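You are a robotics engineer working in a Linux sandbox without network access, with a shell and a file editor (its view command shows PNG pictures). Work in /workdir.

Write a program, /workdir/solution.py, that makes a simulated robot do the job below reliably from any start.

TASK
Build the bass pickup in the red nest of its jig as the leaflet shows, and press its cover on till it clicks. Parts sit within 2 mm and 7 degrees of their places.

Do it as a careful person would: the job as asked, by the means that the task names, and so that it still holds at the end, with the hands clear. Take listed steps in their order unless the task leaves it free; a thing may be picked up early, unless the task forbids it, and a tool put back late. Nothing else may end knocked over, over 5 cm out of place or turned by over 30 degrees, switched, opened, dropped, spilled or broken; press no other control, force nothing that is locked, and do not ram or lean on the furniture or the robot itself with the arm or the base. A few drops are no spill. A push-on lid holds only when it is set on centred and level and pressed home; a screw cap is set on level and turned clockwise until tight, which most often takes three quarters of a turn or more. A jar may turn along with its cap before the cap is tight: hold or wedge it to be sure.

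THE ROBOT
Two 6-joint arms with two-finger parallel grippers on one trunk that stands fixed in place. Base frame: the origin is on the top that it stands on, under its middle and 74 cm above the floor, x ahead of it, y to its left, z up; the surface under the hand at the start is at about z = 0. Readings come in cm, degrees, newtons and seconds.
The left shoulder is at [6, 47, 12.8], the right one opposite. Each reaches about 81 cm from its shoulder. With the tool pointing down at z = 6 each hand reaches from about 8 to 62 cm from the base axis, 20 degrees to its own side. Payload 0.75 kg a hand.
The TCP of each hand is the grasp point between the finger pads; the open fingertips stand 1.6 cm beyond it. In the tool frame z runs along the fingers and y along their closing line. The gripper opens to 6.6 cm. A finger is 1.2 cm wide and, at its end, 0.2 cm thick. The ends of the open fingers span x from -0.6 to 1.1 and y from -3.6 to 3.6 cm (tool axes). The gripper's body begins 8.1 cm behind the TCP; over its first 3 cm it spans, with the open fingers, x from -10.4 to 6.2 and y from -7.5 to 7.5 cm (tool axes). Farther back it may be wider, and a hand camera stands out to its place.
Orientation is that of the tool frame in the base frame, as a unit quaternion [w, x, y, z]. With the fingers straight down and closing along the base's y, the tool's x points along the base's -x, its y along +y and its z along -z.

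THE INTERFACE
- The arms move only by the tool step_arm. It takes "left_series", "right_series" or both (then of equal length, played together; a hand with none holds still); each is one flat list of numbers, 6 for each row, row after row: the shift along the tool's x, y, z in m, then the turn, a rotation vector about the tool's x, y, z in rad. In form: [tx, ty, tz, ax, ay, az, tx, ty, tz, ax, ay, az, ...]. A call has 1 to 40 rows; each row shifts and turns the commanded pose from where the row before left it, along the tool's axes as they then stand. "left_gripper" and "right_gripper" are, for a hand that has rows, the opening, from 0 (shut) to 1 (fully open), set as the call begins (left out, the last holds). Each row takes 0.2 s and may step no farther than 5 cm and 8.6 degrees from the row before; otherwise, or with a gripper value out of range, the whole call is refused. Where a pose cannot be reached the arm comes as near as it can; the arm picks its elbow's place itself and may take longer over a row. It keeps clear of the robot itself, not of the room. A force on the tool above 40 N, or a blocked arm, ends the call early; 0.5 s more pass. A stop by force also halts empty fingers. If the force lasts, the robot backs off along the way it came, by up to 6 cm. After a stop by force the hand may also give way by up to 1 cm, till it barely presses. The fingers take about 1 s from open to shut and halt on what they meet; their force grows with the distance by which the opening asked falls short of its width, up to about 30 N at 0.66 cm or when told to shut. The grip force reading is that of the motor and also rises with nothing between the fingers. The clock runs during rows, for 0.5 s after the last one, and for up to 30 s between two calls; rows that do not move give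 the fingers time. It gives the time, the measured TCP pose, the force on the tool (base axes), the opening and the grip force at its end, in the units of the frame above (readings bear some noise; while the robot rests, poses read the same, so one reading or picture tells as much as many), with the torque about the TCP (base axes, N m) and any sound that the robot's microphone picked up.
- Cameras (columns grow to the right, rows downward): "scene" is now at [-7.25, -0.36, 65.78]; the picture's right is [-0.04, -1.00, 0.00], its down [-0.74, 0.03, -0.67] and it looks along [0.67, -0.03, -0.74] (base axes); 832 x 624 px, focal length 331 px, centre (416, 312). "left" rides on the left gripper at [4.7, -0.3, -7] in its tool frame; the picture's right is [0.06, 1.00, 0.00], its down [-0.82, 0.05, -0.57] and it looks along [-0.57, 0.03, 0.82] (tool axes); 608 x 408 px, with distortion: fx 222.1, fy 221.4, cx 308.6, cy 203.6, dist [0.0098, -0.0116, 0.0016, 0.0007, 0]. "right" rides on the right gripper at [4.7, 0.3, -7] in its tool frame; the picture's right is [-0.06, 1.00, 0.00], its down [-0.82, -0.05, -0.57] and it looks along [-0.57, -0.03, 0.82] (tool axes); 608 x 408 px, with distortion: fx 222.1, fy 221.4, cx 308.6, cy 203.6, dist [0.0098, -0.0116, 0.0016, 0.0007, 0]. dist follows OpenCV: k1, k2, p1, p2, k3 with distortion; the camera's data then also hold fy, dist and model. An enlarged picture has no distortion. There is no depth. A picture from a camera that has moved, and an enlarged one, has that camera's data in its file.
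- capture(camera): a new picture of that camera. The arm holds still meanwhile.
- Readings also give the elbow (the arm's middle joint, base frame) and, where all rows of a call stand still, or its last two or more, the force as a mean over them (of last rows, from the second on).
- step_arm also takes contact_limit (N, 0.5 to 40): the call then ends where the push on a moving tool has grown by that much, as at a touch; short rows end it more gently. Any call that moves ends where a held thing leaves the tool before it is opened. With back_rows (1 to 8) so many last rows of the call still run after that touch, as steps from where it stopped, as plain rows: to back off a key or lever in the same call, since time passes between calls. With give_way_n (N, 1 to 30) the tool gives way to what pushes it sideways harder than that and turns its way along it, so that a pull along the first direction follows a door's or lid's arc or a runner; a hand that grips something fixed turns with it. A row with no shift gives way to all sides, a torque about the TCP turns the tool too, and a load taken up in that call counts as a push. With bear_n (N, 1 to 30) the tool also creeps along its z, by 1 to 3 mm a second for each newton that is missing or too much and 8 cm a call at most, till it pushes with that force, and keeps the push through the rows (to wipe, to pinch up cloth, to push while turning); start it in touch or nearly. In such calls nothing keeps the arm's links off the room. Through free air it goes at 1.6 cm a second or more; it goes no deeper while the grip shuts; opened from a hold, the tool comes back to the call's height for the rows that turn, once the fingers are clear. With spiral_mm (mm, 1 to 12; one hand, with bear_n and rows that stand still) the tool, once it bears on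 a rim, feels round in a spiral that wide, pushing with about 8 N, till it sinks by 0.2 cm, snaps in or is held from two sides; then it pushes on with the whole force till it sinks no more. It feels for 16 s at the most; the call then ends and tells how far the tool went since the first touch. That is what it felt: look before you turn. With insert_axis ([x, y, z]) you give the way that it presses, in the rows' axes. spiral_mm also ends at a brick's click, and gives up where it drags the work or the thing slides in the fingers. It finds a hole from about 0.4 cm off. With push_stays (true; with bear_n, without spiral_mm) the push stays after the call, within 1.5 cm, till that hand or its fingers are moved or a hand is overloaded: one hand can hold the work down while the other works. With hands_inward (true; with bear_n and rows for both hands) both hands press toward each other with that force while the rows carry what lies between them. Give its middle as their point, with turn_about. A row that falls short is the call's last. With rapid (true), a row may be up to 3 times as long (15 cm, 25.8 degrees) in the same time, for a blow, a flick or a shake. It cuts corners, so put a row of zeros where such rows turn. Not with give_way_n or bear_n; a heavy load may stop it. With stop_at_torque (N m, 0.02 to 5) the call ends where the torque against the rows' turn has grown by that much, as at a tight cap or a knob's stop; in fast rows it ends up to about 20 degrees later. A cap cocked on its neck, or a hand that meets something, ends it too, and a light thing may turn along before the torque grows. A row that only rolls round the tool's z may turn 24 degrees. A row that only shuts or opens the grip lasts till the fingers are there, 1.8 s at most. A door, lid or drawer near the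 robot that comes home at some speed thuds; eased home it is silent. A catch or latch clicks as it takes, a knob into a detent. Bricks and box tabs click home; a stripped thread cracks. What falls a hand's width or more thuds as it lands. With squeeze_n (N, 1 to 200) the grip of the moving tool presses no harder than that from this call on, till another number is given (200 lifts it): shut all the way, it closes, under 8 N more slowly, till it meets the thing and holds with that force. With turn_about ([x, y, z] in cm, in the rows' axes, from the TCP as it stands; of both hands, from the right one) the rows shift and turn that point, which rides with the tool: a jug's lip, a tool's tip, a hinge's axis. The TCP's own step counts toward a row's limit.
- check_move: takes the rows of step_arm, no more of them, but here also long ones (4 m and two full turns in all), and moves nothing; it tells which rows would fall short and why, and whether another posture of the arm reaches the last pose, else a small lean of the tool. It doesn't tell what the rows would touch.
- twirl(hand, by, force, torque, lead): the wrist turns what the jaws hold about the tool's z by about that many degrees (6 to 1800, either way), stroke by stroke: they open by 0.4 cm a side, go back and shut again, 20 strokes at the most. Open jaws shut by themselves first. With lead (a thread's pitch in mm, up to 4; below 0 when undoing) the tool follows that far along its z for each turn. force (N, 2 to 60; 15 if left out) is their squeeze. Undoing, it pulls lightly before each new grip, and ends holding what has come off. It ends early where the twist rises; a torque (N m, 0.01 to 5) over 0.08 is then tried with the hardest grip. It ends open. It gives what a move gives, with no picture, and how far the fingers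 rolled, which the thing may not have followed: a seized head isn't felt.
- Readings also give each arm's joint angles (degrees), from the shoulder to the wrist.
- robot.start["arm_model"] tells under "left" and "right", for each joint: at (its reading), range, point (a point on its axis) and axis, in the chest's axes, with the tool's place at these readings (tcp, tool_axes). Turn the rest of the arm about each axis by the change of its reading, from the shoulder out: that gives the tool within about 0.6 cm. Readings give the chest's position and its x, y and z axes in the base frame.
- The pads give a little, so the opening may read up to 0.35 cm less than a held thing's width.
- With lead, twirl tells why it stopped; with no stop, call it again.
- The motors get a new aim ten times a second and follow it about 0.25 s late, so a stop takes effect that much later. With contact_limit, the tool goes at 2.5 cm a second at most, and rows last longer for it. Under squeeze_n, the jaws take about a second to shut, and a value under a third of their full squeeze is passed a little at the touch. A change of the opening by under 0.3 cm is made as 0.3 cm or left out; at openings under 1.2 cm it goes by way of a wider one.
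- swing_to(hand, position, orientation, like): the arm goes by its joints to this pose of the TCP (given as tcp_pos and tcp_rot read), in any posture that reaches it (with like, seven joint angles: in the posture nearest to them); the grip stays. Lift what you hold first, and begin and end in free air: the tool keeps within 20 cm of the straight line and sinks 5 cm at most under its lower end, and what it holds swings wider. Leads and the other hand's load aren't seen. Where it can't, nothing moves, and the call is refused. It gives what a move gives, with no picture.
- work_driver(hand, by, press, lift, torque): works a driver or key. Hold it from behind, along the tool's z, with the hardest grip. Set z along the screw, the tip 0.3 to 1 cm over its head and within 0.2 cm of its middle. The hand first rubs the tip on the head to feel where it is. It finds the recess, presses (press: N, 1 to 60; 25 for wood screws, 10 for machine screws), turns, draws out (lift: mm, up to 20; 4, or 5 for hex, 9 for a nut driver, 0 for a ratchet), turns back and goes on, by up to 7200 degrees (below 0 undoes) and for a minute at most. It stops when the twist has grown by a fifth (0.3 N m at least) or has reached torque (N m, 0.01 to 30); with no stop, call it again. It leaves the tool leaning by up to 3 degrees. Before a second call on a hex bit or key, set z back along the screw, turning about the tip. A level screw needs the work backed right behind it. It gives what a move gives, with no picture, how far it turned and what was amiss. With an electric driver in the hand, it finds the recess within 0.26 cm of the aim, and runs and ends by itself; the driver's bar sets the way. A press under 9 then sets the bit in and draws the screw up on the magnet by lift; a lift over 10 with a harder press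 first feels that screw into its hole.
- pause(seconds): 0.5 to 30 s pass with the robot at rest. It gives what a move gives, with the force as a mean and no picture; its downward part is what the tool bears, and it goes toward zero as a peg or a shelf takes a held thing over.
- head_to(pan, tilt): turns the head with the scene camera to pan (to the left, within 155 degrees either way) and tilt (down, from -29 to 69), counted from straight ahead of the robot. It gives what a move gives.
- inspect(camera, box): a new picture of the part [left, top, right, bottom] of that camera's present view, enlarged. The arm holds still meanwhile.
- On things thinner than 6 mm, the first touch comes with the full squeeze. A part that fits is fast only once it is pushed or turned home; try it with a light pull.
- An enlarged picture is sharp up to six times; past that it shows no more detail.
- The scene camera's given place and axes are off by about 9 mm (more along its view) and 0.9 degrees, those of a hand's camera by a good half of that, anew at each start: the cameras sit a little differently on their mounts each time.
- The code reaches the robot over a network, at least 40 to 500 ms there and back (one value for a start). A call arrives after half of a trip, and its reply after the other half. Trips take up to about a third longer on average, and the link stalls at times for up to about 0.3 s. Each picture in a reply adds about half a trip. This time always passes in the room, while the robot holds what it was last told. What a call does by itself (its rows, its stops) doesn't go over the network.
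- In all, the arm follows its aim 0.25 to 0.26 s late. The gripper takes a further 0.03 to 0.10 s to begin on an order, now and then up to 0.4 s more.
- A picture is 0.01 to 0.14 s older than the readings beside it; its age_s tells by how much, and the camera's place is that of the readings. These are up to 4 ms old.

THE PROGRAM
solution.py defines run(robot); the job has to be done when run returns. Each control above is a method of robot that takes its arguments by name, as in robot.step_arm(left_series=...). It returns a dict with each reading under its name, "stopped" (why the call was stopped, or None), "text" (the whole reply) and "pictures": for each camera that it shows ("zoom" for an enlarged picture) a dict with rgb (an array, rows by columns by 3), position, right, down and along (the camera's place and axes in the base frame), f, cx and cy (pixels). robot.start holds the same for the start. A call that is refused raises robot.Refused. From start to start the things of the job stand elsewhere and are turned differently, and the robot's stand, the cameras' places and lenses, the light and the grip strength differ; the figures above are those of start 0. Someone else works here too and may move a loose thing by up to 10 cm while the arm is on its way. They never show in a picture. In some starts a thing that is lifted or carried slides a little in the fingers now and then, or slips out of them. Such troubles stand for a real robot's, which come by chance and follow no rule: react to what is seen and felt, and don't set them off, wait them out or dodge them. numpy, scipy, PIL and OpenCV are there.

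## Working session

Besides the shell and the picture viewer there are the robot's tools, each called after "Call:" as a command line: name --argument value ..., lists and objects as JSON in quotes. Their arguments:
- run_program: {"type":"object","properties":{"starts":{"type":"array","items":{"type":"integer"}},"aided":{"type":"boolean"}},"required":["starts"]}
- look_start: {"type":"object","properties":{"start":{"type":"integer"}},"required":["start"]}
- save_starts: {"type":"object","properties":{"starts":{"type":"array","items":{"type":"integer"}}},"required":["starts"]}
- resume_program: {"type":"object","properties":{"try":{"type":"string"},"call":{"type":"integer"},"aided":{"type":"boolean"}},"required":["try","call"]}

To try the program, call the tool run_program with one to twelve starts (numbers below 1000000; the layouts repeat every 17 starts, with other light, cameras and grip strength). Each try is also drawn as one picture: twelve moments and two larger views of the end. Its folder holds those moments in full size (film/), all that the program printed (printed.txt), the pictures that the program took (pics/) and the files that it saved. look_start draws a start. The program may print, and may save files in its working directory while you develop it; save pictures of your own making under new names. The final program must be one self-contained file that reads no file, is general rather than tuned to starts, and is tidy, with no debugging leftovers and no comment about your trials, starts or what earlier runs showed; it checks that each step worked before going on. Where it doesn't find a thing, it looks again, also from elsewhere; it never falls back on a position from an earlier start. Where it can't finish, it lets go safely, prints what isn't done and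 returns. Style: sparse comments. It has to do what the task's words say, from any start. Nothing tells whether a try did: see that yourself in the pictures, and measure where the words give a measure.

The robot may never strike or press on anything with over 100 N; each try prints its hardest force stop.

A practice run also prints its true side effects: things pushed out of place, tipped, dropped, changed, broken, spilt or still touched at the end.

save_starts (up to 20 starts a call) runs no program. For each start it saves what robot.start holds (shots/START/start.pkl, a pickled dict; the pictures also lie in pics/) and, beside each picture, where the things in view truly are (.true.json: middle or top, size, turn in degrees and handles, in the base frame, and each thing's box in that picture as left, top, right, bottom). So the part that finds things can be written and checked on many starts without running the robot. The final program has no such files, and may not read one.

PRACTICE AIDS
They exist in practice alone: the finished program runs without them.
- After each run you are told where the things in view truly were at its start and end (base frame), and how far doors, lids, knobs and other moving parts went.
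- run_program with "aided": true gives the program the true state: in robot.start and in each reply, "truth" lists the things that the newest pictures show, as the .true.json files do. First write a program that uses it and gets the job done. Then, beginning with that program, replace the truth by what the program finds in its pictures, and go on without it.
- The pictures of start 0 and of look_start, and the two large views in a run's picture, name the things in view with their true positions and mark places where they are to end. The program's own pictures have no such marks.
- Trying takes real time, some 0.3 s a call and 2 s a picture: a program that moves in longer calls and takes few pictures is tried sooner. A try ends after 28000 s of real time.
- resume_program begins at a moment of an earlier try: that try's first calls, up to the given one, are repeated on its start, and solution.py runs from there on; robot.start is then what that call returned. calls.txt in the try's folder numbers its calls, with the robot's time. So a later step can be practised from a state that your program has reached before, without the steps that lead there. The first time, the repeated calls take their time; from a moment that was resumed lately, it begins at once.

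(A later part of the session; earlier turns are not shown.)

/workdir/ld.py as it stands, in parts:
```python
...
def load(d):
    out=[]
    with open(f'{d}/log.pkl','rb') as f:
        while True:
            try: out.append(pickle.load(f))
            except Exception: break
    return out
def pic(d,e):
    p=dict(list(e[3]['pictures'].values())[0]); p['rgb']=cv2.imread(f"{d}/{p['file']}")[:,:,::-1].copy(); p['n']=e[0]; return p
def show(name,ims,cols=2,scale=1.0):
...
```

```bash
cd /workdir; cat src/h_survey.py; cat ld.py
```

```text
# ---------------------------------------------------------------- the survey of the table

TABLE_X, TABLE_Y = (-3.0, 66.0), (-48.0, 54.0)
LEAFLET_LEAN, CLUTTER_HEIGHT = 20 * DEG, 7.2
# Other pale sticks lie about, so a spacer has to match well.
SURE_SPACER = 0.72
ON_SIDE, ON_FLANK = about_y(90 * DEG), rot([90 * DEG, 0, 0])


def lies(shape, spot, view):
    """The poses in which a shape may lie at a level spot, the upright one first."""
    x, y, _ = carry(inv(spot), view.camera[:3, 3])
    fallen = {SPACER: [ON_FLANK], MAGNET: [ON_FLANK], COIL: [ON_FLANK],
              POLE: [about_z(np.arctan2(y, x) + turn * DEG) @ ON_SIDE for turn in range(-75, 90, 30)]}
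    return [spot @ pose(UP * (np.abs(R) @ shape.size)[2] / 2 - R[:, 2] * shape.size[2] / 2, R)
            for R in [np.eye(3), *fallen.get(shape, [])]]


def mosaic(tiles):
    """Joins enlarged pictures of one camera."""
    f = np.mean([t["f"] for t in tiles])
    low = np.min([np.array([-t["cx"], -t["cy"]]) * f / t["f"] for t in tiles], 0)
    high = np.max([(np.array(t["rgb"].shape[1::-1]) - [t["cx"], t["cy"]]) * f / t["f"] for t in tiles], 0)
    size = tuple((high - low).astype(int))
    total = np.zeros((4, *size[::-1]), np.float32)
    for t in tiles:
        k = f / t["f"]
        place = np.c_[k * np.eye(2), (k - 1) / 2 - low - k * np.array([t["cx"], t["cy"]])]
        rows, columns = (np.minimum(np.arange(n), np.arange(n)[::-1]) for n in t["rgb"].shape[:2])
        weight = np.minimum.outer(rows, columns).astype(np.float32)
        for layer, colour in enumerate([*cv2.split(t["rgb"]), 1]):
            total[layer] += cv2.warpAffine(weight * colour, place, size)
    total[:3] /= np.maximum(total[3], 1e-3)
    return {"rgb": cv2.merge(list(total[:3].astype(np.uint8))), "f": f, "cx": -low[0], "cy": -low[1]}


def disc(radius):
    return cv2.getStructuringElement(cv2.MORPH_ELLIPSE, (2 * int(radius) + 1,) * 2)


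def peaks(score, least, apart, most):
    score = score.copy()
    for _ in range(most):
        cell = np.unravel_index(score.argmax(), score.shape)
        if score[cell] < least:
            return
        yield cell, score[cell]
        cv2.circle(score, (int(cell[1]), int(cell[0])), int(apart), -1, -1)


class Survey(View):
    """A wide view of the table. Each thing found is struck out of the maps of colours."""

    def __init__(self, picture, camera, hulls=()):
        super().__init__(picture, camera)
        self.free = ~self.blot(hulls, 8)
        self.scale = self.f / norm(camera[:3, 3] - self.on_level(self.size / 2, 0))
        red, green, blue = (np.log(self.light[..., k] - 32) for k in range(3))
        warmth, level, crimson = red - blue, (red + green + blue) / 3, green - blue < 0.45 * (red - green)
        del red, green, blue
        headroom, middle = np.float32(np.log(263)) - level, self.on_table((8, 48), (-30, 40))
        warmth -= np.median(warmth[middle])
        level -= np.median(level[middle])
        wood = ((np.abs(warmth) < 0.15) & (np.abs(level) < 0.3) & self.free).astype(np.float32)
        window = (int(14 * self.scale),) * 2
        for m in (warmth, level):
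            m -= cv2.blur(m * wood, window) / (cv2.blur(wood, window) + 0.02)
        self.grey = ramp(-warmth, 0.1, 0.22)
        self.pale = ramp(level / np.clip(headroom + level, 0.1, 0.5), 0.36, 0.72)
        self.steel = np.maximum(self.grey * ramp(level, -0.7, -0.4), ramp(np.float32(self.rgb.min(2)), 224, 247))
        self.red = (warmth > 0.4) & crimson
        self.marked = (np.abs(warmth) > 0.2) | (self.pale > 0.83)
        self.open = np.ones(self.free.shape, bool)
        self.leaflets = []

    def ground(self, z=0.0):
        """The points of a level plane that a coarse grid of pixels looks at."""
        return self.on_level(np.stack(np.meshgrid(*(np.arange(1.5, n, 4) for n in self.size)), -1), z)

    def enlarged(self, mask):
        return cv2.resize(mask.astype(np.uint8), self.size.tolist(), interpolation=cv2.INTER_NEAREST) > 0

    def on_table(self, xs, ys):
        """The pixels that show a rectangle of the table."""
        x, y, _ = np.moveaxis(P := self.ground(), -1, 0)
        ahead = (P - self.camera[:3, 3]) @ self.camera[:3, 2] > 0
        return self.enlarged((x > xs[0]) & (x < xs[1]) & (y > ys[0]) & (y < ys[1]) & ahead) & self.free

    def find_leaflets(self):
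        """Notes the feet of the leaflets, which hide the back of the table: first and last y, slope and offset."""
        cell, eye = 0.2, self.camera[:3, 3]
        rows = int((min(self.on_level([self.size[0] / 2, 30], 0)[0], TABLE_X[1]) - TABLE_X[0]) / cell)
        back, rear = self.from_above(self.marked, 0, cell)[rows - 1:rows - 110:-1], TABLE_X[0] + rows * cell
        hidden = back[:20].mean(0) > 0.5
        x = rear - (np.cumsum(back - 0.3, 0).argmax(0)[hidden] + 1.5) * cell
        y = np.arange(*TABLE_Y, cell)[hidden]
        for run in np.split(np.arange(len(y)), np.flatnonzero(np.diff(y) > 10) + 1):
            if len(run) > 15:
                slope, offset = median_line(y[run], x[run])
                start = eye[0] - eye[2] * np.tan(LEAFLET_LEAN)
                share = (offset - start) / (rear - 10 * cell - start)
                self.leaflets.append((*(eye[1] + share * (y[run[[0, -1]]] - eye[1])), slope, offset))

    def in_leaflet(self, P, margin=0.7):
        x, y, inside = P[..., 0] - P[..., 2] * np.tan(LEAFLET_LEAN), P[..., 1], np.zeros(P.shape[:-1], bool)
        for first, last, slope, offset in self.leaflets:
            inside |= (x + margin > offset + slope * y) & (y > first - 0.5 - margin) & (y < last + 0.5 + margin)
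        return inside

    def strike(self, shape, T):
        hulls = [carry(T, P) for P in shape.hull()]
        self.open = self.open & ~self.blot(hulls, 2)
        self.marked = self.marked & ~self.blot(hulls, int(0.5 * self.scale))

    def strike_big(self, in_leaflet):
        """Strikes out the leaflets, the robot, and what reaches in from the sides."""
        P = self.ground()
        paper = self.enlarged(np.any([in_leaflet(self.ground(z), 0.3 + z / 4) for z in (0, 4, 8, 12)], 0))
        self.marked &= ~paper
        self.open &= self.on_table(TABLE_X, TABLE_Y) & ~paper & self.enlarged(np.linalg.norm(P, axis=2) > 6)
        rim = self.enlarged((P[..., 1] < TABLE_Y[0] + 1) | (P[..., 1] > TABLE_Y[1] - 1))
        solid = cv2.morphologyEx(((self.grey > 0.5) & self.open).astype(np.uint8), cv2.MORPH_OPEN, disc(self.scale))
        for contour in cv2.findContours(solid, cv2.RETR_EXTERNAL, cv2.CHAIN_APPROX_SIMPLE)[0]:
            region = cv2.fillConvexPoly(np.zeros_like(solid), cv2.convexHull(contour), 1)
            if rim[region > 0].any():
                self.open &= cv2.dilate(region, disc(4)) == 0

    def strike_long(self):
        """Strikes out pale wood that is too long to be a spacer."""
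        pale = cv2.morphologyEx(((self.pale > 0.5) & self.open).astype(np.uint8), cv2.MORPH_OPEN, disc(2))
        for contour in cv2.findContours(pale, cv2.RETR_EXTERNAL, cv2.CHAIN_APPROX_SIMPLE)[0]:
            sides = cv2.minAreaRect(self.on_level(contour[:, 0], 1.0)[:, :2].astype(np.float32))[1]
            if max(sides) > 13:
                region = cv2.drawContours(np.zeros_like(pale), [contour], 0, 1, -1)
                self.open &= cv2.dilate(region, disc(0.3 * self.scale)) == 0

    def from_above(self, image, z, cell):
        x, y = np.meshgrid(np.arange(*TABLE_X, cell), np.arange(*TABLE_Y, cell), indexing="ij")
        uv = self.project(np.dstack([x, y, np.full(x.shape, z)]))
        return self.sample(np.multiply(image, self.open, dtype=np.float32), uv) * self.shows(uv)

    def patches(self, shape, colour, most):
        """Level poses at which a patch of the colour has the shape's plan."""
        cell = float(np.clip(shape.size[1] / 8, 0.125, 0.3))
        above = self.from_above(colour, 0.75 * shape.solids[0][1], cell)
        axis = np.arange(-(count := int(norm(shape.size[:2]) / 2 / cell) + 6), count + 1) * cell
        grid = np.stack(np.meshgrid(axis, axis, indexing="ij"), -1)
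        best, yaws = np.zeros_like(above), np.zeros(above.shape)
        for yaw in np.arange(0, np.pi, 5 * DEG):
            d = np.min([outline.distance(grid @ about_z(yaw)[:2, :2]) for outline, _ in shape.solids], 0)
            inside, ring = d < 0, (d > 0.2) & (d < 0.8)
            match = cv2.filter2D(above, -1, inside / inside.sum() - ring / ring.sum())
            yaws[match > best], best = yaw, np.maximum(best, match)
        return [(flat(TABLE_X[0] + i * cell, TABLE_Y[0] + j * cell, 0, yaws[i, j]), score)
                for (i, j), score in peaks(best, 0.3, 0.4 * shape.size[0] / cell, most)]

    def jig(self):
        fits = [locate(self, [(JIG, HERE)], guess, spread(0.6, 1.0, 1.0, 3)) for guess, _ in self.patches(NEST, self.red, 3)]
        return max(fits, key=lambda fit: fit.score, default=None)

    def parts(self, shape, count, others, least):
        """The best matches of a shape, count at the most."""
        found = []
        if shape is SPACER:
            self.strike_long()
        for guess, colour in self.patches(shape, self.pale if shape in (COVER, SPACER) else self.grey, 4 * count):
            if sum(rank > 1.1 for rank, _ in found) >= count and colour < 0.6:
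                break
            near = neighbours(others, guess, shape.size[0] / 2 + 2)
            fits = [locate(self, [(shape, HERE)], T, spread(0.3, 0.2, 0.5, 3), near, 3) for T in lies(shape, guess, self)]
            fit = max(fits, key=lambda fit: fit.merit + 0.06 * (fit is fits[0]))
            if fit.score < 0.72 and colour > 0.6:
                leaning = locate(self, [(shape, HERE)], lifted(guess, 0.4), spread(0.4, 0.3, 6, 4), near, 3)
                fit = leaning if leaning.merit > fit.merit + 0.08 else fit
            if fit.score > least + (SURE_SPACER - 0.5) * (shape is SPACER):
                found.append((fit.score + 0.5 * colour, fit))
        fits = [fit for rank, fit in sorted(found, key=lambda item: -item[0])[:count] if rank > least + 0.4]
        for fit in fits:
            self.strike(shape, fit.T)
        return fits

    def known_edges(self, others):
        mask = np.zeros(self.free.shape, np.uint8)
        for k, (shape, T) in enumerate(others):
            i = visible(self, shape, T, neighbours(others[:k] + others[k + 1:], T, 7))
            for u, v in self.project(carry(T, shape.P[i])).astype(int).tolist():
                cv2.circle(mask, (u, v), int(0.17 * self.scale), 1, -1)
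        return mask > 0

    def rummage(self, shape, others, allowed):
        """The best matches of a shape, lying anyhow, with the edges that the other things do not account for."""
        view = copy.copy(self)
        view.free, view.grains = self.on_table(TABLE_X, TABLE_Y) & ~self.known_edges(others), {}
        strength = ramp(np.linalg.norm(view.grain(1), axis=2), 0.25, 0.7)
        strength = cv2.GaussianBlur(strength, (0, 0), max(0.2 * shape.size[0], 0.5) * self.scale)
        pixels = [cell[::-1] for cell, _ in peaks(strength, 0.02, (0.25 * shape.size[0] + 1) * self.scale, 40)]
        found = []
        for uv in [uv for uv in pixels if allowed(self.on_level(uv, 1.0))][:7]:
            near = neighbours(others, pose(self.on_level(uv, 1.0)), shape.size[0] / 2 + 3)
            for yaw in [0] if shape is POLE else np.arange(9) * np.pi / 9:
                for T in lies(shape, flat(*self.on_level(uv, 1.0)[:2], 0, yaw), self):
                    for _ in range(2):
                        T = lifted(T, sunk_in(shape, T, near))
                        T[:3, 3] += self.on_level(uv, middle_of(shape, T)[2]) - middle_of(shape, T)
                    fit = locate(view, [(shape, HERE)], T, spread(0.4 + 0.09 * shape.size[0], 0.5, 8, 9), near, 2)
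                    whole = fit.score > 0.45 and fit.count > 0.55 * len(visible(self, shape, fit.T))
                    if whole and sunk_in(shape, fit.T, near) < 0.3:
                        found.append((fit.score - shine_through(self, shape, fit.T, near) / 2, fit))
        trace("rummage", shape.name, *[np.r_[fit.T[:3, 3], e].round(2) for e, fit in sorted(found, key=lambda item: -item[0])[:3]])  #DEV
        return [fit for evidence, fit in sorted(found, key=lambda item: -item[0]) if evidence > 0.48]

    def matches(self, shape, count, others, least):
        return self.poles(count, others, least) if shape is POLE else self.parts(shape, count, others, least)

    def suspects(self, shape, others, allowed):
        """Fits of all that may be a lost part, the likelier first."""
        yield from copy.copy(self).matches(shape, 3, others, 0.41)
        yield from self.rummage(shape, others, allowed)

    def pole_spots(self, others):
        """Specks of grey or glare on the wood, and edges on the jig or the rack that are not theirs: pixel, floor, strength."""
        specks = cv2.GaussianBlur(self.from_above(self.steel, 1.5, 0.125), (0, 0), 2.4)
        specks -= 2 * cv2.GaussianBlur(specks, (0, 0), 10)
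        for (i, j), strength in peaks(specks, 0.2, 9, 24):
            yield self.project([TABLE_X[0] + i * 0.125, TABLE_Y[0] + j * 0.125, 1.5]), 0.0, strength
        for shape, T in others:
            if shape in (JIG, RACK):
                strange = self.blot([carry(T, shape.hull()[0])]) & ~self.known_edges(neighbours(others, T, 9))
                energy = cv2.GaussianBlur(np.linalg.norm(self.grain(1), axis=2) * strange, (0, 0), 0.5 * self.scale)
                for (v, u), strength in peaks(energy, 0.17, 1.5 * self.scale, 4):
                    yield np.array([u, v]), shape.solids[0][1], min(strength + 0.1, 0.45)

    def poles(self, count, others, least):
        found = []
        for uv, floor, strength in self.pole_spots(others):
            x, y, _ = self.on_level(uv, floor + (1.2 if floor else POLE_HEIGHT))
            near = neighbours(others, flat(x, y), 3)
            guesses = [flat(x, y, floor)]
            if not floor and any(shape is JIG for shape, _ in near):
                guesses.append(flat(*self.on_level(uv, PLATE_TOP + POLE_HEIGHT)[:2], PLATE_TOP))
            fits = [locate(self, [(POLE, HERE)], T, spread(0.45 if floor else 0.2, 0.06, 1, 1), near, 2) for T in guesses]
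            if max(fit.score for fit in fits) < 0.62:
                guesses = lies(POLE, flat(*self.on_level(uv, floor + 0.8)[:2], floor), self)[1:]
                fits += [locate(self, [(POLE, HERE)], T, spread(0.3, 0.06, 1, 12), near, 3) for T in guesses]
            fits = [fit for fit in fits if supported(POLE, fit.T, near)]
            if fits:
                fit = max(fits, key=lambda fit: fit.merit - 0.06 * (lean_of(fit.T) > 1))
                found.append((fit.merit + 2 * strength, fit))
        kept = []
        for rank, fit in sorted(found, key=lambda item: -item[0]):
            apart = all(norm(middle_of(POLE, fit.T) - middle_of(POLE, other.T)) > 1.2 for other in kept)
            if rank > 0.2 + 2.4 * least and apart and len(kept) < count:
                kept.append(fit)
                self.strike(POLE, fit.T)
        return kept

    def is_marked(self, P):
        u = np.clip(self.project(P), 0, self.size - 1).astype(int)
        return self.marked[u[:, 1], u[:, 0]]

    def crowded(self, P):
        """Which points may lie in the leaflets, or in things that have no model."""
        low = (P[:, 2] < CLUTTER_HEIGHT) & self.is_marked(P) & self.is_marked(P * [1, 1, 0])
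        return low | self.in_leaflet(P)


def middle_of(shape, T):
    return carry(T, UP * shape.size[2] / 2)


def neighbours(placed, T, reach):
    return [(shape, U) for shape, U in placed if shape.distance(carry(inv(U), T[:3, 3])) < reach]


def foot_of(shape, T):
    return middle_of(shape, T) - UP * (np.abs(T[2, :3]) @ shape.size) / 2


def sunk_in(shape, T, others):
    """How deep the lower side of a thing at T lies in the table or in others; below zero if it is above them."""
    P = carry(T, np.vstack(shape.hull(0.4)))
    depths = [other.height_at(Q := carry(inv(U), P)) - Q[:, 2] for other, U in others]
    return np.percentile(np.max([-P[:, 2], *depths], 0), 85)


def supported(shape, T, others):
    """Whether a thing at T stands on the table or on one of the others, and in none of them."""
    middle, foot = middle_of(shape, T), foot_of(shape, T)
    room = [other.distance(carry(inv(U), [middle, foot])) for other, U in others]
    return all(a > 0.2 and b > -0.25 for a, b in room) and min([foot[2]] + [b for _, b in room]) < 0.25

import pickle,cv2,numpy as np,glob
np.set_printoptions(precision=2,suppress=True,linewidth=200)
def load(d):
    out=[]
    with open(f'{d}/log.pkl','rb') as f:
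        while True:
            try: out.append(pickle.load(f))
            except Exception: break
    return out
def pic(d,e):
    p=dict(list(e[3]['pictures'].values())[0]); p['rgb']=cv2.imread(f"{d}/{p['file']}")[:,:,::-1].copy(); p['n']=e[0]; return p
def show(name,ims,cols=2,scale=1.0):
    ims=[cv2.resize(i,None,fx=scale,fy=scale,interpolation=cv2.INTER_AREA) if scale!=1 else i for i in ims]
    h=max(i.shape[0] for i in ims); w=max(i.shape[1] for i in ims); rows=(len(ims)+cols-1)//cols
    W=np.zeros((h*rows,w*cols,3),np.uint8)
    for k,i in enumerate(ims):
        if i.ndim==2: i=np.dstack([i]*3)
        W[(k//cols)*h:(k//cols)*h+i.shape[0],(k%cols)*w:(k%cols)*w+i.shape[1]]=i
    cv2.imwrite(f'/workdir/v/{name}.png',W[:,:,::-1])
```

```bash
cd /workdir; cat src/i_plan.py; cut -c1-200 runs/029_start310/trace.txt | awk '$1>=282 && $1<=311' | grep -v "found \(rack\|cover\|coil\|rest\|pole\)"; sed -n '268,272p;283,286p' runs/029_start310/calls.txt | cut -c1-200
```

```text
# ---------------------------------------------------------------- planning grasps and paths

def flank_of(shape):
    return pose((0, -shape.size[1] / 2, shape.size[2] / 2), ON_FLANK.T)


# Grips per shape: frame, width, heights of the fingertips with their cost and most lean, shifts with their cost.
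GRIPS = {
    BASE: [(HERE, 4.8, [(0.27, 0, 16)], {0: 0, 0.8: 0.3, 1.5: 0.6, 2.5: 1.5})],
    MAGNET: [(HERE, 1.19, [(0.42, 0, 35), (0.22, 0.8, 45)], {0: 0, 1: 0.4, 2: 1.2}),
             (flank_of(MAGNET), 0.9, [(0.62, 0, 25)], {0: 0, 1: 0.4, 2: 1.2})],
    SPACER: [(HERE, 0.495, [(0.42, 0, 35)], {0: 0, 1: 0.2, 2: 0.6, 2.6: 1.2}),
             (flat(0, 0, 0, 90 * DEG), 6.0, [(0.42, 1.5, 55), (0.2, 1.6, 55), (0, 1.7, 55)], {0: 0, 0.25: 0.3})],
    COIL: [(HERE, 2.3, [(0.5, 0, 45), (0.88, 0.6, 25)], {0: 0, 1: 0.4, 2: 1.0, 2.8: 1.8}),
           (flank_of(COIL), 1.2, [(0.9, 0, 25)], {0: 0, 1: 0.4, 2: 1.0})],
    POLE: [(HERE, 0.95, [(1.15, 0, 55), (1.45, 0.5, 55)], {0: 0, 0.2: 0.6}),
           (flank_of(POLE), POLE_HEIGHT, [(0.25, 0, 16)], {0: 0, 0.35: 0.4})],
    COVER: [(HERE, 5.3, [(1.0, 0, 45), (1.55, 0.5, 45)], {0: 0, 1: 0.3, 2: 0.9, 3: 1.8})]}
SQUEEZES = {BASE: 30, COIL: 24, MAGNET: 24}
LEANS = (0, 8, 16, 25, 35, 45, 55)
SPARES = ((1.0, 0), (0.6, 0.4), (0.35, 1.0))
NO_LOAD = np.zeros((0, 3))
TURN_OVER = rot([np.pi, 0, 0])
BODY = np.array([[x, y, z] for x in (-3.5, 0, 3.5) for y in np.linspace(-7.5, 7.5, 7) for z in (9.7, 13)]
                + [[x, y, z] for x, low in ((-10.4, 10.5), (-8, 9.7), (-5.5, 9.7), (6.2, 8.5)) for y in (-2.8, 0, 2.8)
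                   for z in (low, 13.5)]
                + [[x, y, z] for x in (-3, 3) for y in (-3, 3) for z in (17, 21)])


@functools.cache
def finger_points(opening):
    corners = np.vstack(finger_hulls(opening, (0, 0.3, 0.7, 1.2, 2, 3, 4.2, 5.5))).reshape(-1, 4, 3)
    return np.vstack([corners[:, a] + t * (corners[:, b] - corners[:, a])
                      for a, b in ((0, 3), (1, 2)) for t in (0, 0.25, 0.5, 0.75, 1)])


@functools.cache
def grasps(shape):
    """Cost, width and pose of the hand in the part's frame, the best first."""
    found = []
    for frame, width, tips, shifts in GRIPS[shape]:
        for (tip, a, most), (shift, b), lean in itertools.product(tips, shifts.items(), LEANS):
            for x, angle in itertools.product({shift, -shift}, {lean * DEG, -lean * DEG} if lean <= most else ()):
                G = pose((x - 0.15 * np.sin(angle), 0, tip + 0.5 * abs(np.sin(angle))), about_y(angle))
                cost = a + b + lean / (25 if shape is POLE else 12) * (1.3 if angle > 0 else 1)
                found.append((cost, width, frame @ G))
    return sorted(found, key=lambda grasp: grasp[0])


def likenesses(shape, T):
    """The poses that look the same as T."""
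    turns = [flat(0, 0, 0, a) for a in np.linspace(0, 2 * np.pi, 16 if shape is POLE else 2, endpoint=False)]
    if lean_of(T) > 1:
        turns += [U @ pose(UP * shape.size[2], TURN_OVER) for U in turns]
    return [T @ U for U in turns]


def swung(T, G):
    """The poses into which fingers that close askew at G turn a bar that lies at T."""
    pivot = pose(carry(T, G[:3, 3]))
    return [pivot @ flat(0, 0, 0, angle * DEG) @ inv(pivot) @ T for angle in (-45, -25, 25, 45)]


def on_edge(shape, T):
    """A pose at T from which a part falls flat when it is let go of."""
    return T @ pose((0, -shape.size[1] / 2, 0)) @ pose(R=rot([45 * DEG, 0, 0])) @ pose((0, shape.size[1] / 2, 0))


def way_out(H):
    """The steepest way that runs along the pads."""
    return UP - H[2, 1] * H[:3, 1]


def tightness(room):
    return np.inf if room < -0.04 else 3.0 * np.exp(-room / 0.13)


class Room:
    """What a hand has to keep clear of."""

    def __init__(self, placed, survey, arms, failures):
        self.placed, self.survey, self.failures = placed, survey, failures
        self.inverses = [inv(T) for _, T in placed]
        self.middles = np.array([T[:3, 3] for _, T in placed])
        self.radii = np.array([norm(shape.size) / 2 + 2.5 for shape, _ in placed])
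        self.columns = [((0, 0), 3.2, 99), ((0, 0), 5.5, 2)]
        for arm in arms:
            self.columns += [(arm.chain.shoulder[:2], radius, top) for radius, top in ((6.5, 16), (10.8, 13), (12, 8))]

    def gaps(self, P):
        """How far the points are beside and above each solid near them."""
        pairs = [(np.linalg.norm(P[:, :2] - middle, axis=1) - radius, P[:, 2] - top) for middle, radius, top in self.columns]
        off = np.linalg.norm(np.maximum(0, np.maximum(P.min(0) - self.middles, self.middles - P.max(0))), axis=1)
        for k in np.flatnonzero(off < self.radii):
            Q = carry(self.inverses[k], P)
            pairs += [(outline.distance(Q[:, :2]), np.abs(Q[:, 2] - top / 2) - top / 2)
                      for outline, top in self.placed[k][0].solids]
        return np.hstack(pairs)

    def distance(self, P):
        return self.gaps(P).max(0).min()

    def crowding(self, P):
        return np.inf if self.survey.in_leaflet(P, -0.2).any() else 20 * self.survey.crowded(P).mean() ** 0.5

    def cost(self, H, opening, drops=(0.0,)):
        """The cost of having the hand at H, or at the best of some heights above it, and that height."""
        fingers, body = carry(H, finger_points(opening)), carry(H, BODY)
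        if fingers[:, 2].min() < 0.03:
            return np.inf, 0.0
        beside, above = self.gaps(fingers)
        beside, above = beside[beside < 1], above[beside < 1]
        cost, drop = min((tightness(beside[above + drop < 0.05].min(initial=1)) + 2 * drop, drop) for drop in drops)
        if cost < np.inf:
            cost += tightness((min(self.distance(body), body[:, 2].min()) - 0.5) / 4)
            cost += self.crowding(np.vstack([fingers, body]))
            cost += sum(np.abs(H - F)[:3].max(0) @ [4, 4, 4, 1.5] < 1 for F in self.failures)
        return cost, drop

    def passage(self, H, opening, load=NO_LOAD):
        """The cost of passing through a pose at speed."""
        P = carry(H, np.vstack([*finger_hulls(opening), BODY, load]))
        return 3 * max(0, 1.2 - self.distance(P)) + self.crowding(P - 0.7 * UP)


class Move:
    """A part's way in one grasp G to an end pose, which is a seat or a spot on the table. taken is its pose in the
    hand as it was gripped, play how far it may be from that, and held where it was last seen in the hand."""

    def __init__(self, cost, arm, G, width, part, start, opening, end, seat):
        self.cost, self.arm, self.G, self.width, self.part = cost, arm, G, width, part
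        self.turn, self.opening, self.end, self.seat = inv(part.T) @ start, opening, end, seat
        self.shape, self.held = part.shape, inv(G)
        self.taken, self.play = self.held, np.array([0.06, 0.02, 0.04, 0.3 * DEG, 0.6 * DEG, 0.3 * DEG])


def loose_by(width):
    return min(max(width + 0.5, 1.25), WIDEST)


def cheapest(arm, poses, G, bend, rate, bound):
    """The pose, of some given as (cost, pose), that is best to hold in the grasp G: its cost, itself, and what else
    rate gives besides the cost of the hand's pose."""
    best = (np.inf, None, None)
    poses = [(cost, T, T @ G) for cost, T in poses if cost < bound]
    poses = [(cost + 3 * abs(H[2, 1]) + arm.strain(H, bend * DEG), T, H) for cost, T, H in poses if H[2, 2] > 0.5]
    for strain, T, H in sorted(poses, key=lambda item: item[0]):
        if strain > min(bound, best[0] - 0.05):
            break
        cost, detail = rate(H)
        if strain + cost < best[0]:
            best = (strain + cost, T, detail)
    return best


def best_move(arms, rooms, ends, seat=None, bound=30.0):
    """The cheapest way to bring one of some parts, each given with the room round it, to one of the ends."""
    best, drops, bend = None, seat.drops if seat else (0.0,), 52 if seat else 42
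    shape = next(iter(rooms)).shape
    for (grip, width, G), arm in itertools.product(grasps(shape), arms):
        if seat and lean_of(G) > 40 * DEG:
            continue
        swings = seat is None and shape in (MAGNET, SPACER) and G[1, 1] > 0.9
        put = None
        for part, room in rooms.items():
            def rate(H):
                across = width + swings * 3.1 * abs(H[:3, 1] @ part.T[:3, 0])
                openings = [(min(max(across + spare, 1.2 - extra / 4), WIDEST), extra) for spare, extra in SPARES]
                return min((room.cost(H, opening)[0] + extra, opening) for opening, extra in openings)

            starts = [(0, T) for T in likenesses(shape, part.T)]
            starts += [(4, U) for _, T in starts if swings for U in swung(T, G)]
            if all((T @ G)[2, 2] < 0.5 for _, T in starts):
                continue
            if put is None:
                put = cheapest(arm, ends, G, bend, lambda H: room.cost(H, loose_by(width), drops), bound - grip)
            take = cheapest(arm, starts, G, 38, rate, bound - grip - put[0])
            if grip + put[0] + take[0] < bound - 0.05:
                bound = grip + put[0] + take[0]
                best = Move(bound, arm, G, width, part, *take[1:], put[1], seat)
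    return best
 282 SUSPECT spacer [38.42 17.32  0.47] 1.57 0.65 TRUE maple spacer [0.35, -1.77, 0.33] tilt 109
 282  travel 0.63 3 13.99
 284  sight spacer 0.55 104 6.81 [  5.61 -12.5    0.84  -0.4    0.36  -0.76]
 284  sight spacer 0.78 123 20.80 [  6.19 -13.33   1.49  -0.83  16.8    1.75]
 284  sight spacer 0.45 143 8.40 [ 2.43 -9.72 -0.19 -0.92  2.09 -0.19]
 284  sight spacer 0.55 84 5.27 [ 2.55 -4.51  1.63 -0.63  0.63 -0.82]
 284 rummage spacer [49.65 20.57  0.26  1.  ] [49.42 20.57  0.31  1.  ] [49.57 20.56  0.31  1.  ]
 284 SUSPECT spacer [49.42 20.57  0.31] 1.71 inf TRUE wound coil [-7.81, -5.72, 0.35] tilt 0
 284 SUSPECT spacer [ 35.3  -30.37   0.45] 1.57 0.65 TRUE pole piece [7.12, 10.72, 0.65] tilt 0
 285  travel 0.63 3 22.09
 287  sight spacer 0.57 171 12.24 [-15.52   7.11  -0.47   8.21  -0.04   2.26]
 287  sight spacer 0.66 165 11.10 [-22.3    7.13  -0.51   8.33   0.18   2.3 ]
 287  sight spacer 0.30 167 2.46 [-6.26  4.37 -0.08 -0.45 -0.02  2.19]
 287  sight spacer 0.46 179 6.85 [-7.68 -8.88 -0.27  1.33 -0.11  2.52]
 287 SUSPECT spacer [ 23.23 -30.31   0.37] 2.04 0.62 TRUE short finger brace [9.89, 3.53, 0.44] tilt 0
 287  travel 0.63 3 6.42
 289  sight spacer 0.11 177 8.06 [ 9.58 12.07  3.46 -0.75 -1.48  3.56]
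 289  sight spacer 0.13 180 6.87 [14.32  9.7   5.   -2.19 -1.67  7.9 ]
 289  sight spacer 0.10 176 4.89 [ 3.39 -5.56 -0.03  0.03  0.12 21.46]
 289  sight spacer 0.09 175 3.57 [-0.75 -4.26 -0.08 -0.09 -0.03 20.13]
 289 SUSPECT spacer [ 32.19 -30.19   0.13] 0.13 0.66 TRUE long finger brace [-7.85, 3.69, 0.02] tilt 0
 289  travel 0.63 3 6.30
 291  sight spacer 0.64 123 3.15 [-4.24 -2.95 -0.45 -4.71  0.64 -6.  ]
 291  sight spacer 0.64 124 1.77 [-4.25 -3.02 -0.73 -4.87 -0.08 -5.9 ]
 291  sight spacer 0.47 168 1.20 [-4.28 -2.81 -0.04  0.04  0.01 -5.46]
 291  sight spacer 0.55 179 11.30 [ -7.99 -11.19   0.03   2.12  -0.04  -5.42]
 291 SUSPECT spacer [ 33.38 -30.88   0.32] 1.87 0.62 TRUE flat brace [-5.77, -0.43, 0.91] tilt 0
 291  travel 0.63 3 6.56
 293  sight spacer 0.09 177 1.40 [ 0.57  5.86  0.5  -0.75  0.24  3.77]
 293  sight spacer 0.11 177 3.61 [-7.2  -0.51 -3.91 -1.96  0.58 11.34]
 293  sight spacer 0.14 167 7.15 [-9.17 -3.26 -0.61  0.37  0.19 20.87]
 293  sight spacer 0.11 183 3.04 [-5.5  -0.75 -0.2   0.05 -0.08 16.17]
 293 SUSPECT spacer [ 24.68 -28.87   0.04] 0.13 0.65 TRUE short finger brace [8.67, 2.39, 0.11] tilt 0
 293  travel 0.63 3 6.30
 295  sight spacer 0.32 178 20.84 [-0.3  20.47  0.96  7.02 -3.24 14.28]
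 295  sight spacer 0.56 128 9.93 [ 13.43 -14.37  -0.66   3.75  -2.78  13.41]
 295  sight spacer 0.44 119 10.69 [ -0.61 -13.98  -0.2    1.47  -0.02  13.48]
 295  sight spacer 0.50 179 15.01 [  1.48 -12.27  -0.13   3.    -0.01  13.51]
 296  travel 0.63 3 21.64
 301 rummage spacer [26.33  1.38  1.33  0.86] [49.82 27.05  0.39  0.83] [49.56 20.79  0.35  0.82]
 301 SUSPECT spacer [26.33  1.38  1.33] 0.38 0.79 TRUE pole piece [-5.04, -1.34, -0.64] tilt 0
 301  travel 0.63 3 20.13
 303  sight spacer 0.25 186 2.58 [ 8.11 -0.94  0.85  2.36 -2.36 -0.5 ]
 303  sight spacer 0.24 182 0.95 [ 2.38 -1.11  3.71  3.27 -1.05 -0.4 ]
 303  sight spacer 0.38 122 4.39 [ 9.49 -2.26  0.12  0.89 -0.2  -0.45]
 303  sight spacer 0.59 179 9.31 [ 7.96 -0.4  -0.16  2.81  0.09 -0.31]
 303 SUSPECT spacer [48.67 11.12  0.77] 1.52 inf TRUE wound coil [-7.52, 3.33, -0.19] tilt 0
 303 SUSPECT spacer [49.29 26.09 -0.02] 0.15 inf TRUE pole piece [-6.06, 2.67, 0.68] tilt 0
 304  travel 0.63 3 22.12
 309 rummage spacer [ 24.33 -32.03   0.28   0.78] [ 24.34 -32.02   0.28   0.78] [ 26.45 -30.4    0.23   0.7 ]
 309 SUSPECT spacer [ 33.08 -45.96   0.51] 1.45 0.66 TRUE long finger brace [-8.84, 19.04, 0.04] tilt 0
 309  travel 0.95 3 19.75
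 311  sight spacer 0.78 186 14.70 [-0.21  7.81  3.67 -2.23 -1.09 20.05]
 311  sight spacer 0.80 186 8.81 [ 1.45  7.7   4.87 -1.83  1.5  20.35]
 311 TROUBLE there is no way to get the spacer to its place
268 594.2 s inspect
269 600.2 s step_arm
270 600.4 s inspect
271 606.0 s step_arm
272 606.2 s inspect
283 631.1 s inspect
284 642.2 s step_arm
285 645.8 s step_arm
286 646.0 s inspect
```

```bash
cd /workdir; python3 - <<'E'
from ld import *
d='runs/029_start310'; L=load(d)
P={e[0]:e for e in L if isinstance(e[3],dict) and e[3].get('pictures')}
print([k for k in P if 190<k<300])
ims=[pic(d,P[k])['rgb'] for k in (196,271,284,279) if k in P]
show('a',ims,2)
E
```

```text
[195, 198, 199, 200, 201, 202, 203, 205, 207, 209, 227, 229, 236, 238, 241, 242, 243, 244, 245, 246, 248, 251, 252, 253, 254, 255, 256, 258, 261, 262, 263, 264, 266, 268, 270, 272, 274, 276, 278, 279, 280, 281, 283, 286, 288, 290, 292, 294, 297, 298, 299]
```

View /workdir/v/a.png

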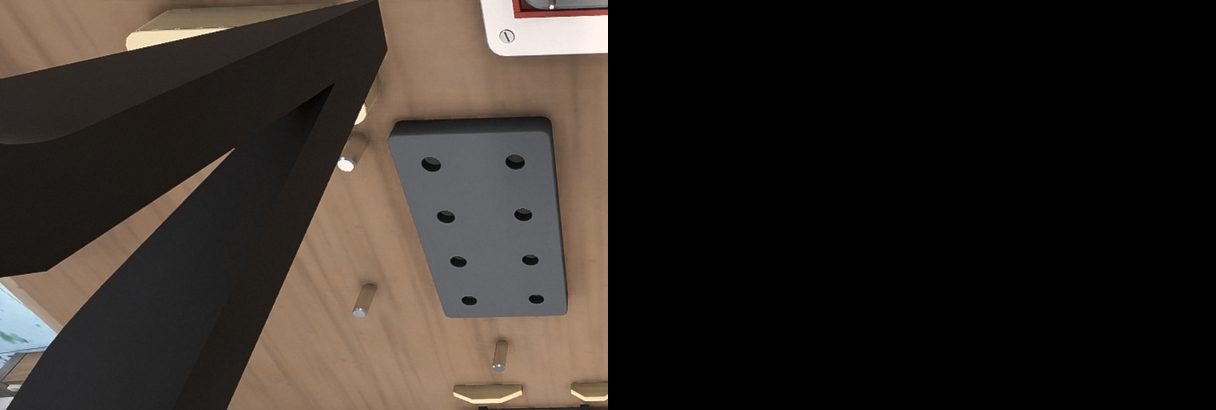

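```bash
cd /workdir; python3 - <<'E'
from ld import *
d='runs/029_start310'; L=load(d)
P={e[0]:e for e in L if isinstance(e[3],dict) and e[3].get('pictures')}
ims=[pic(d,P[k])['rgb'] for k in (195,270,283,236) if k in P]
show('a',ims,2)
E
```

```text
(no output)
```

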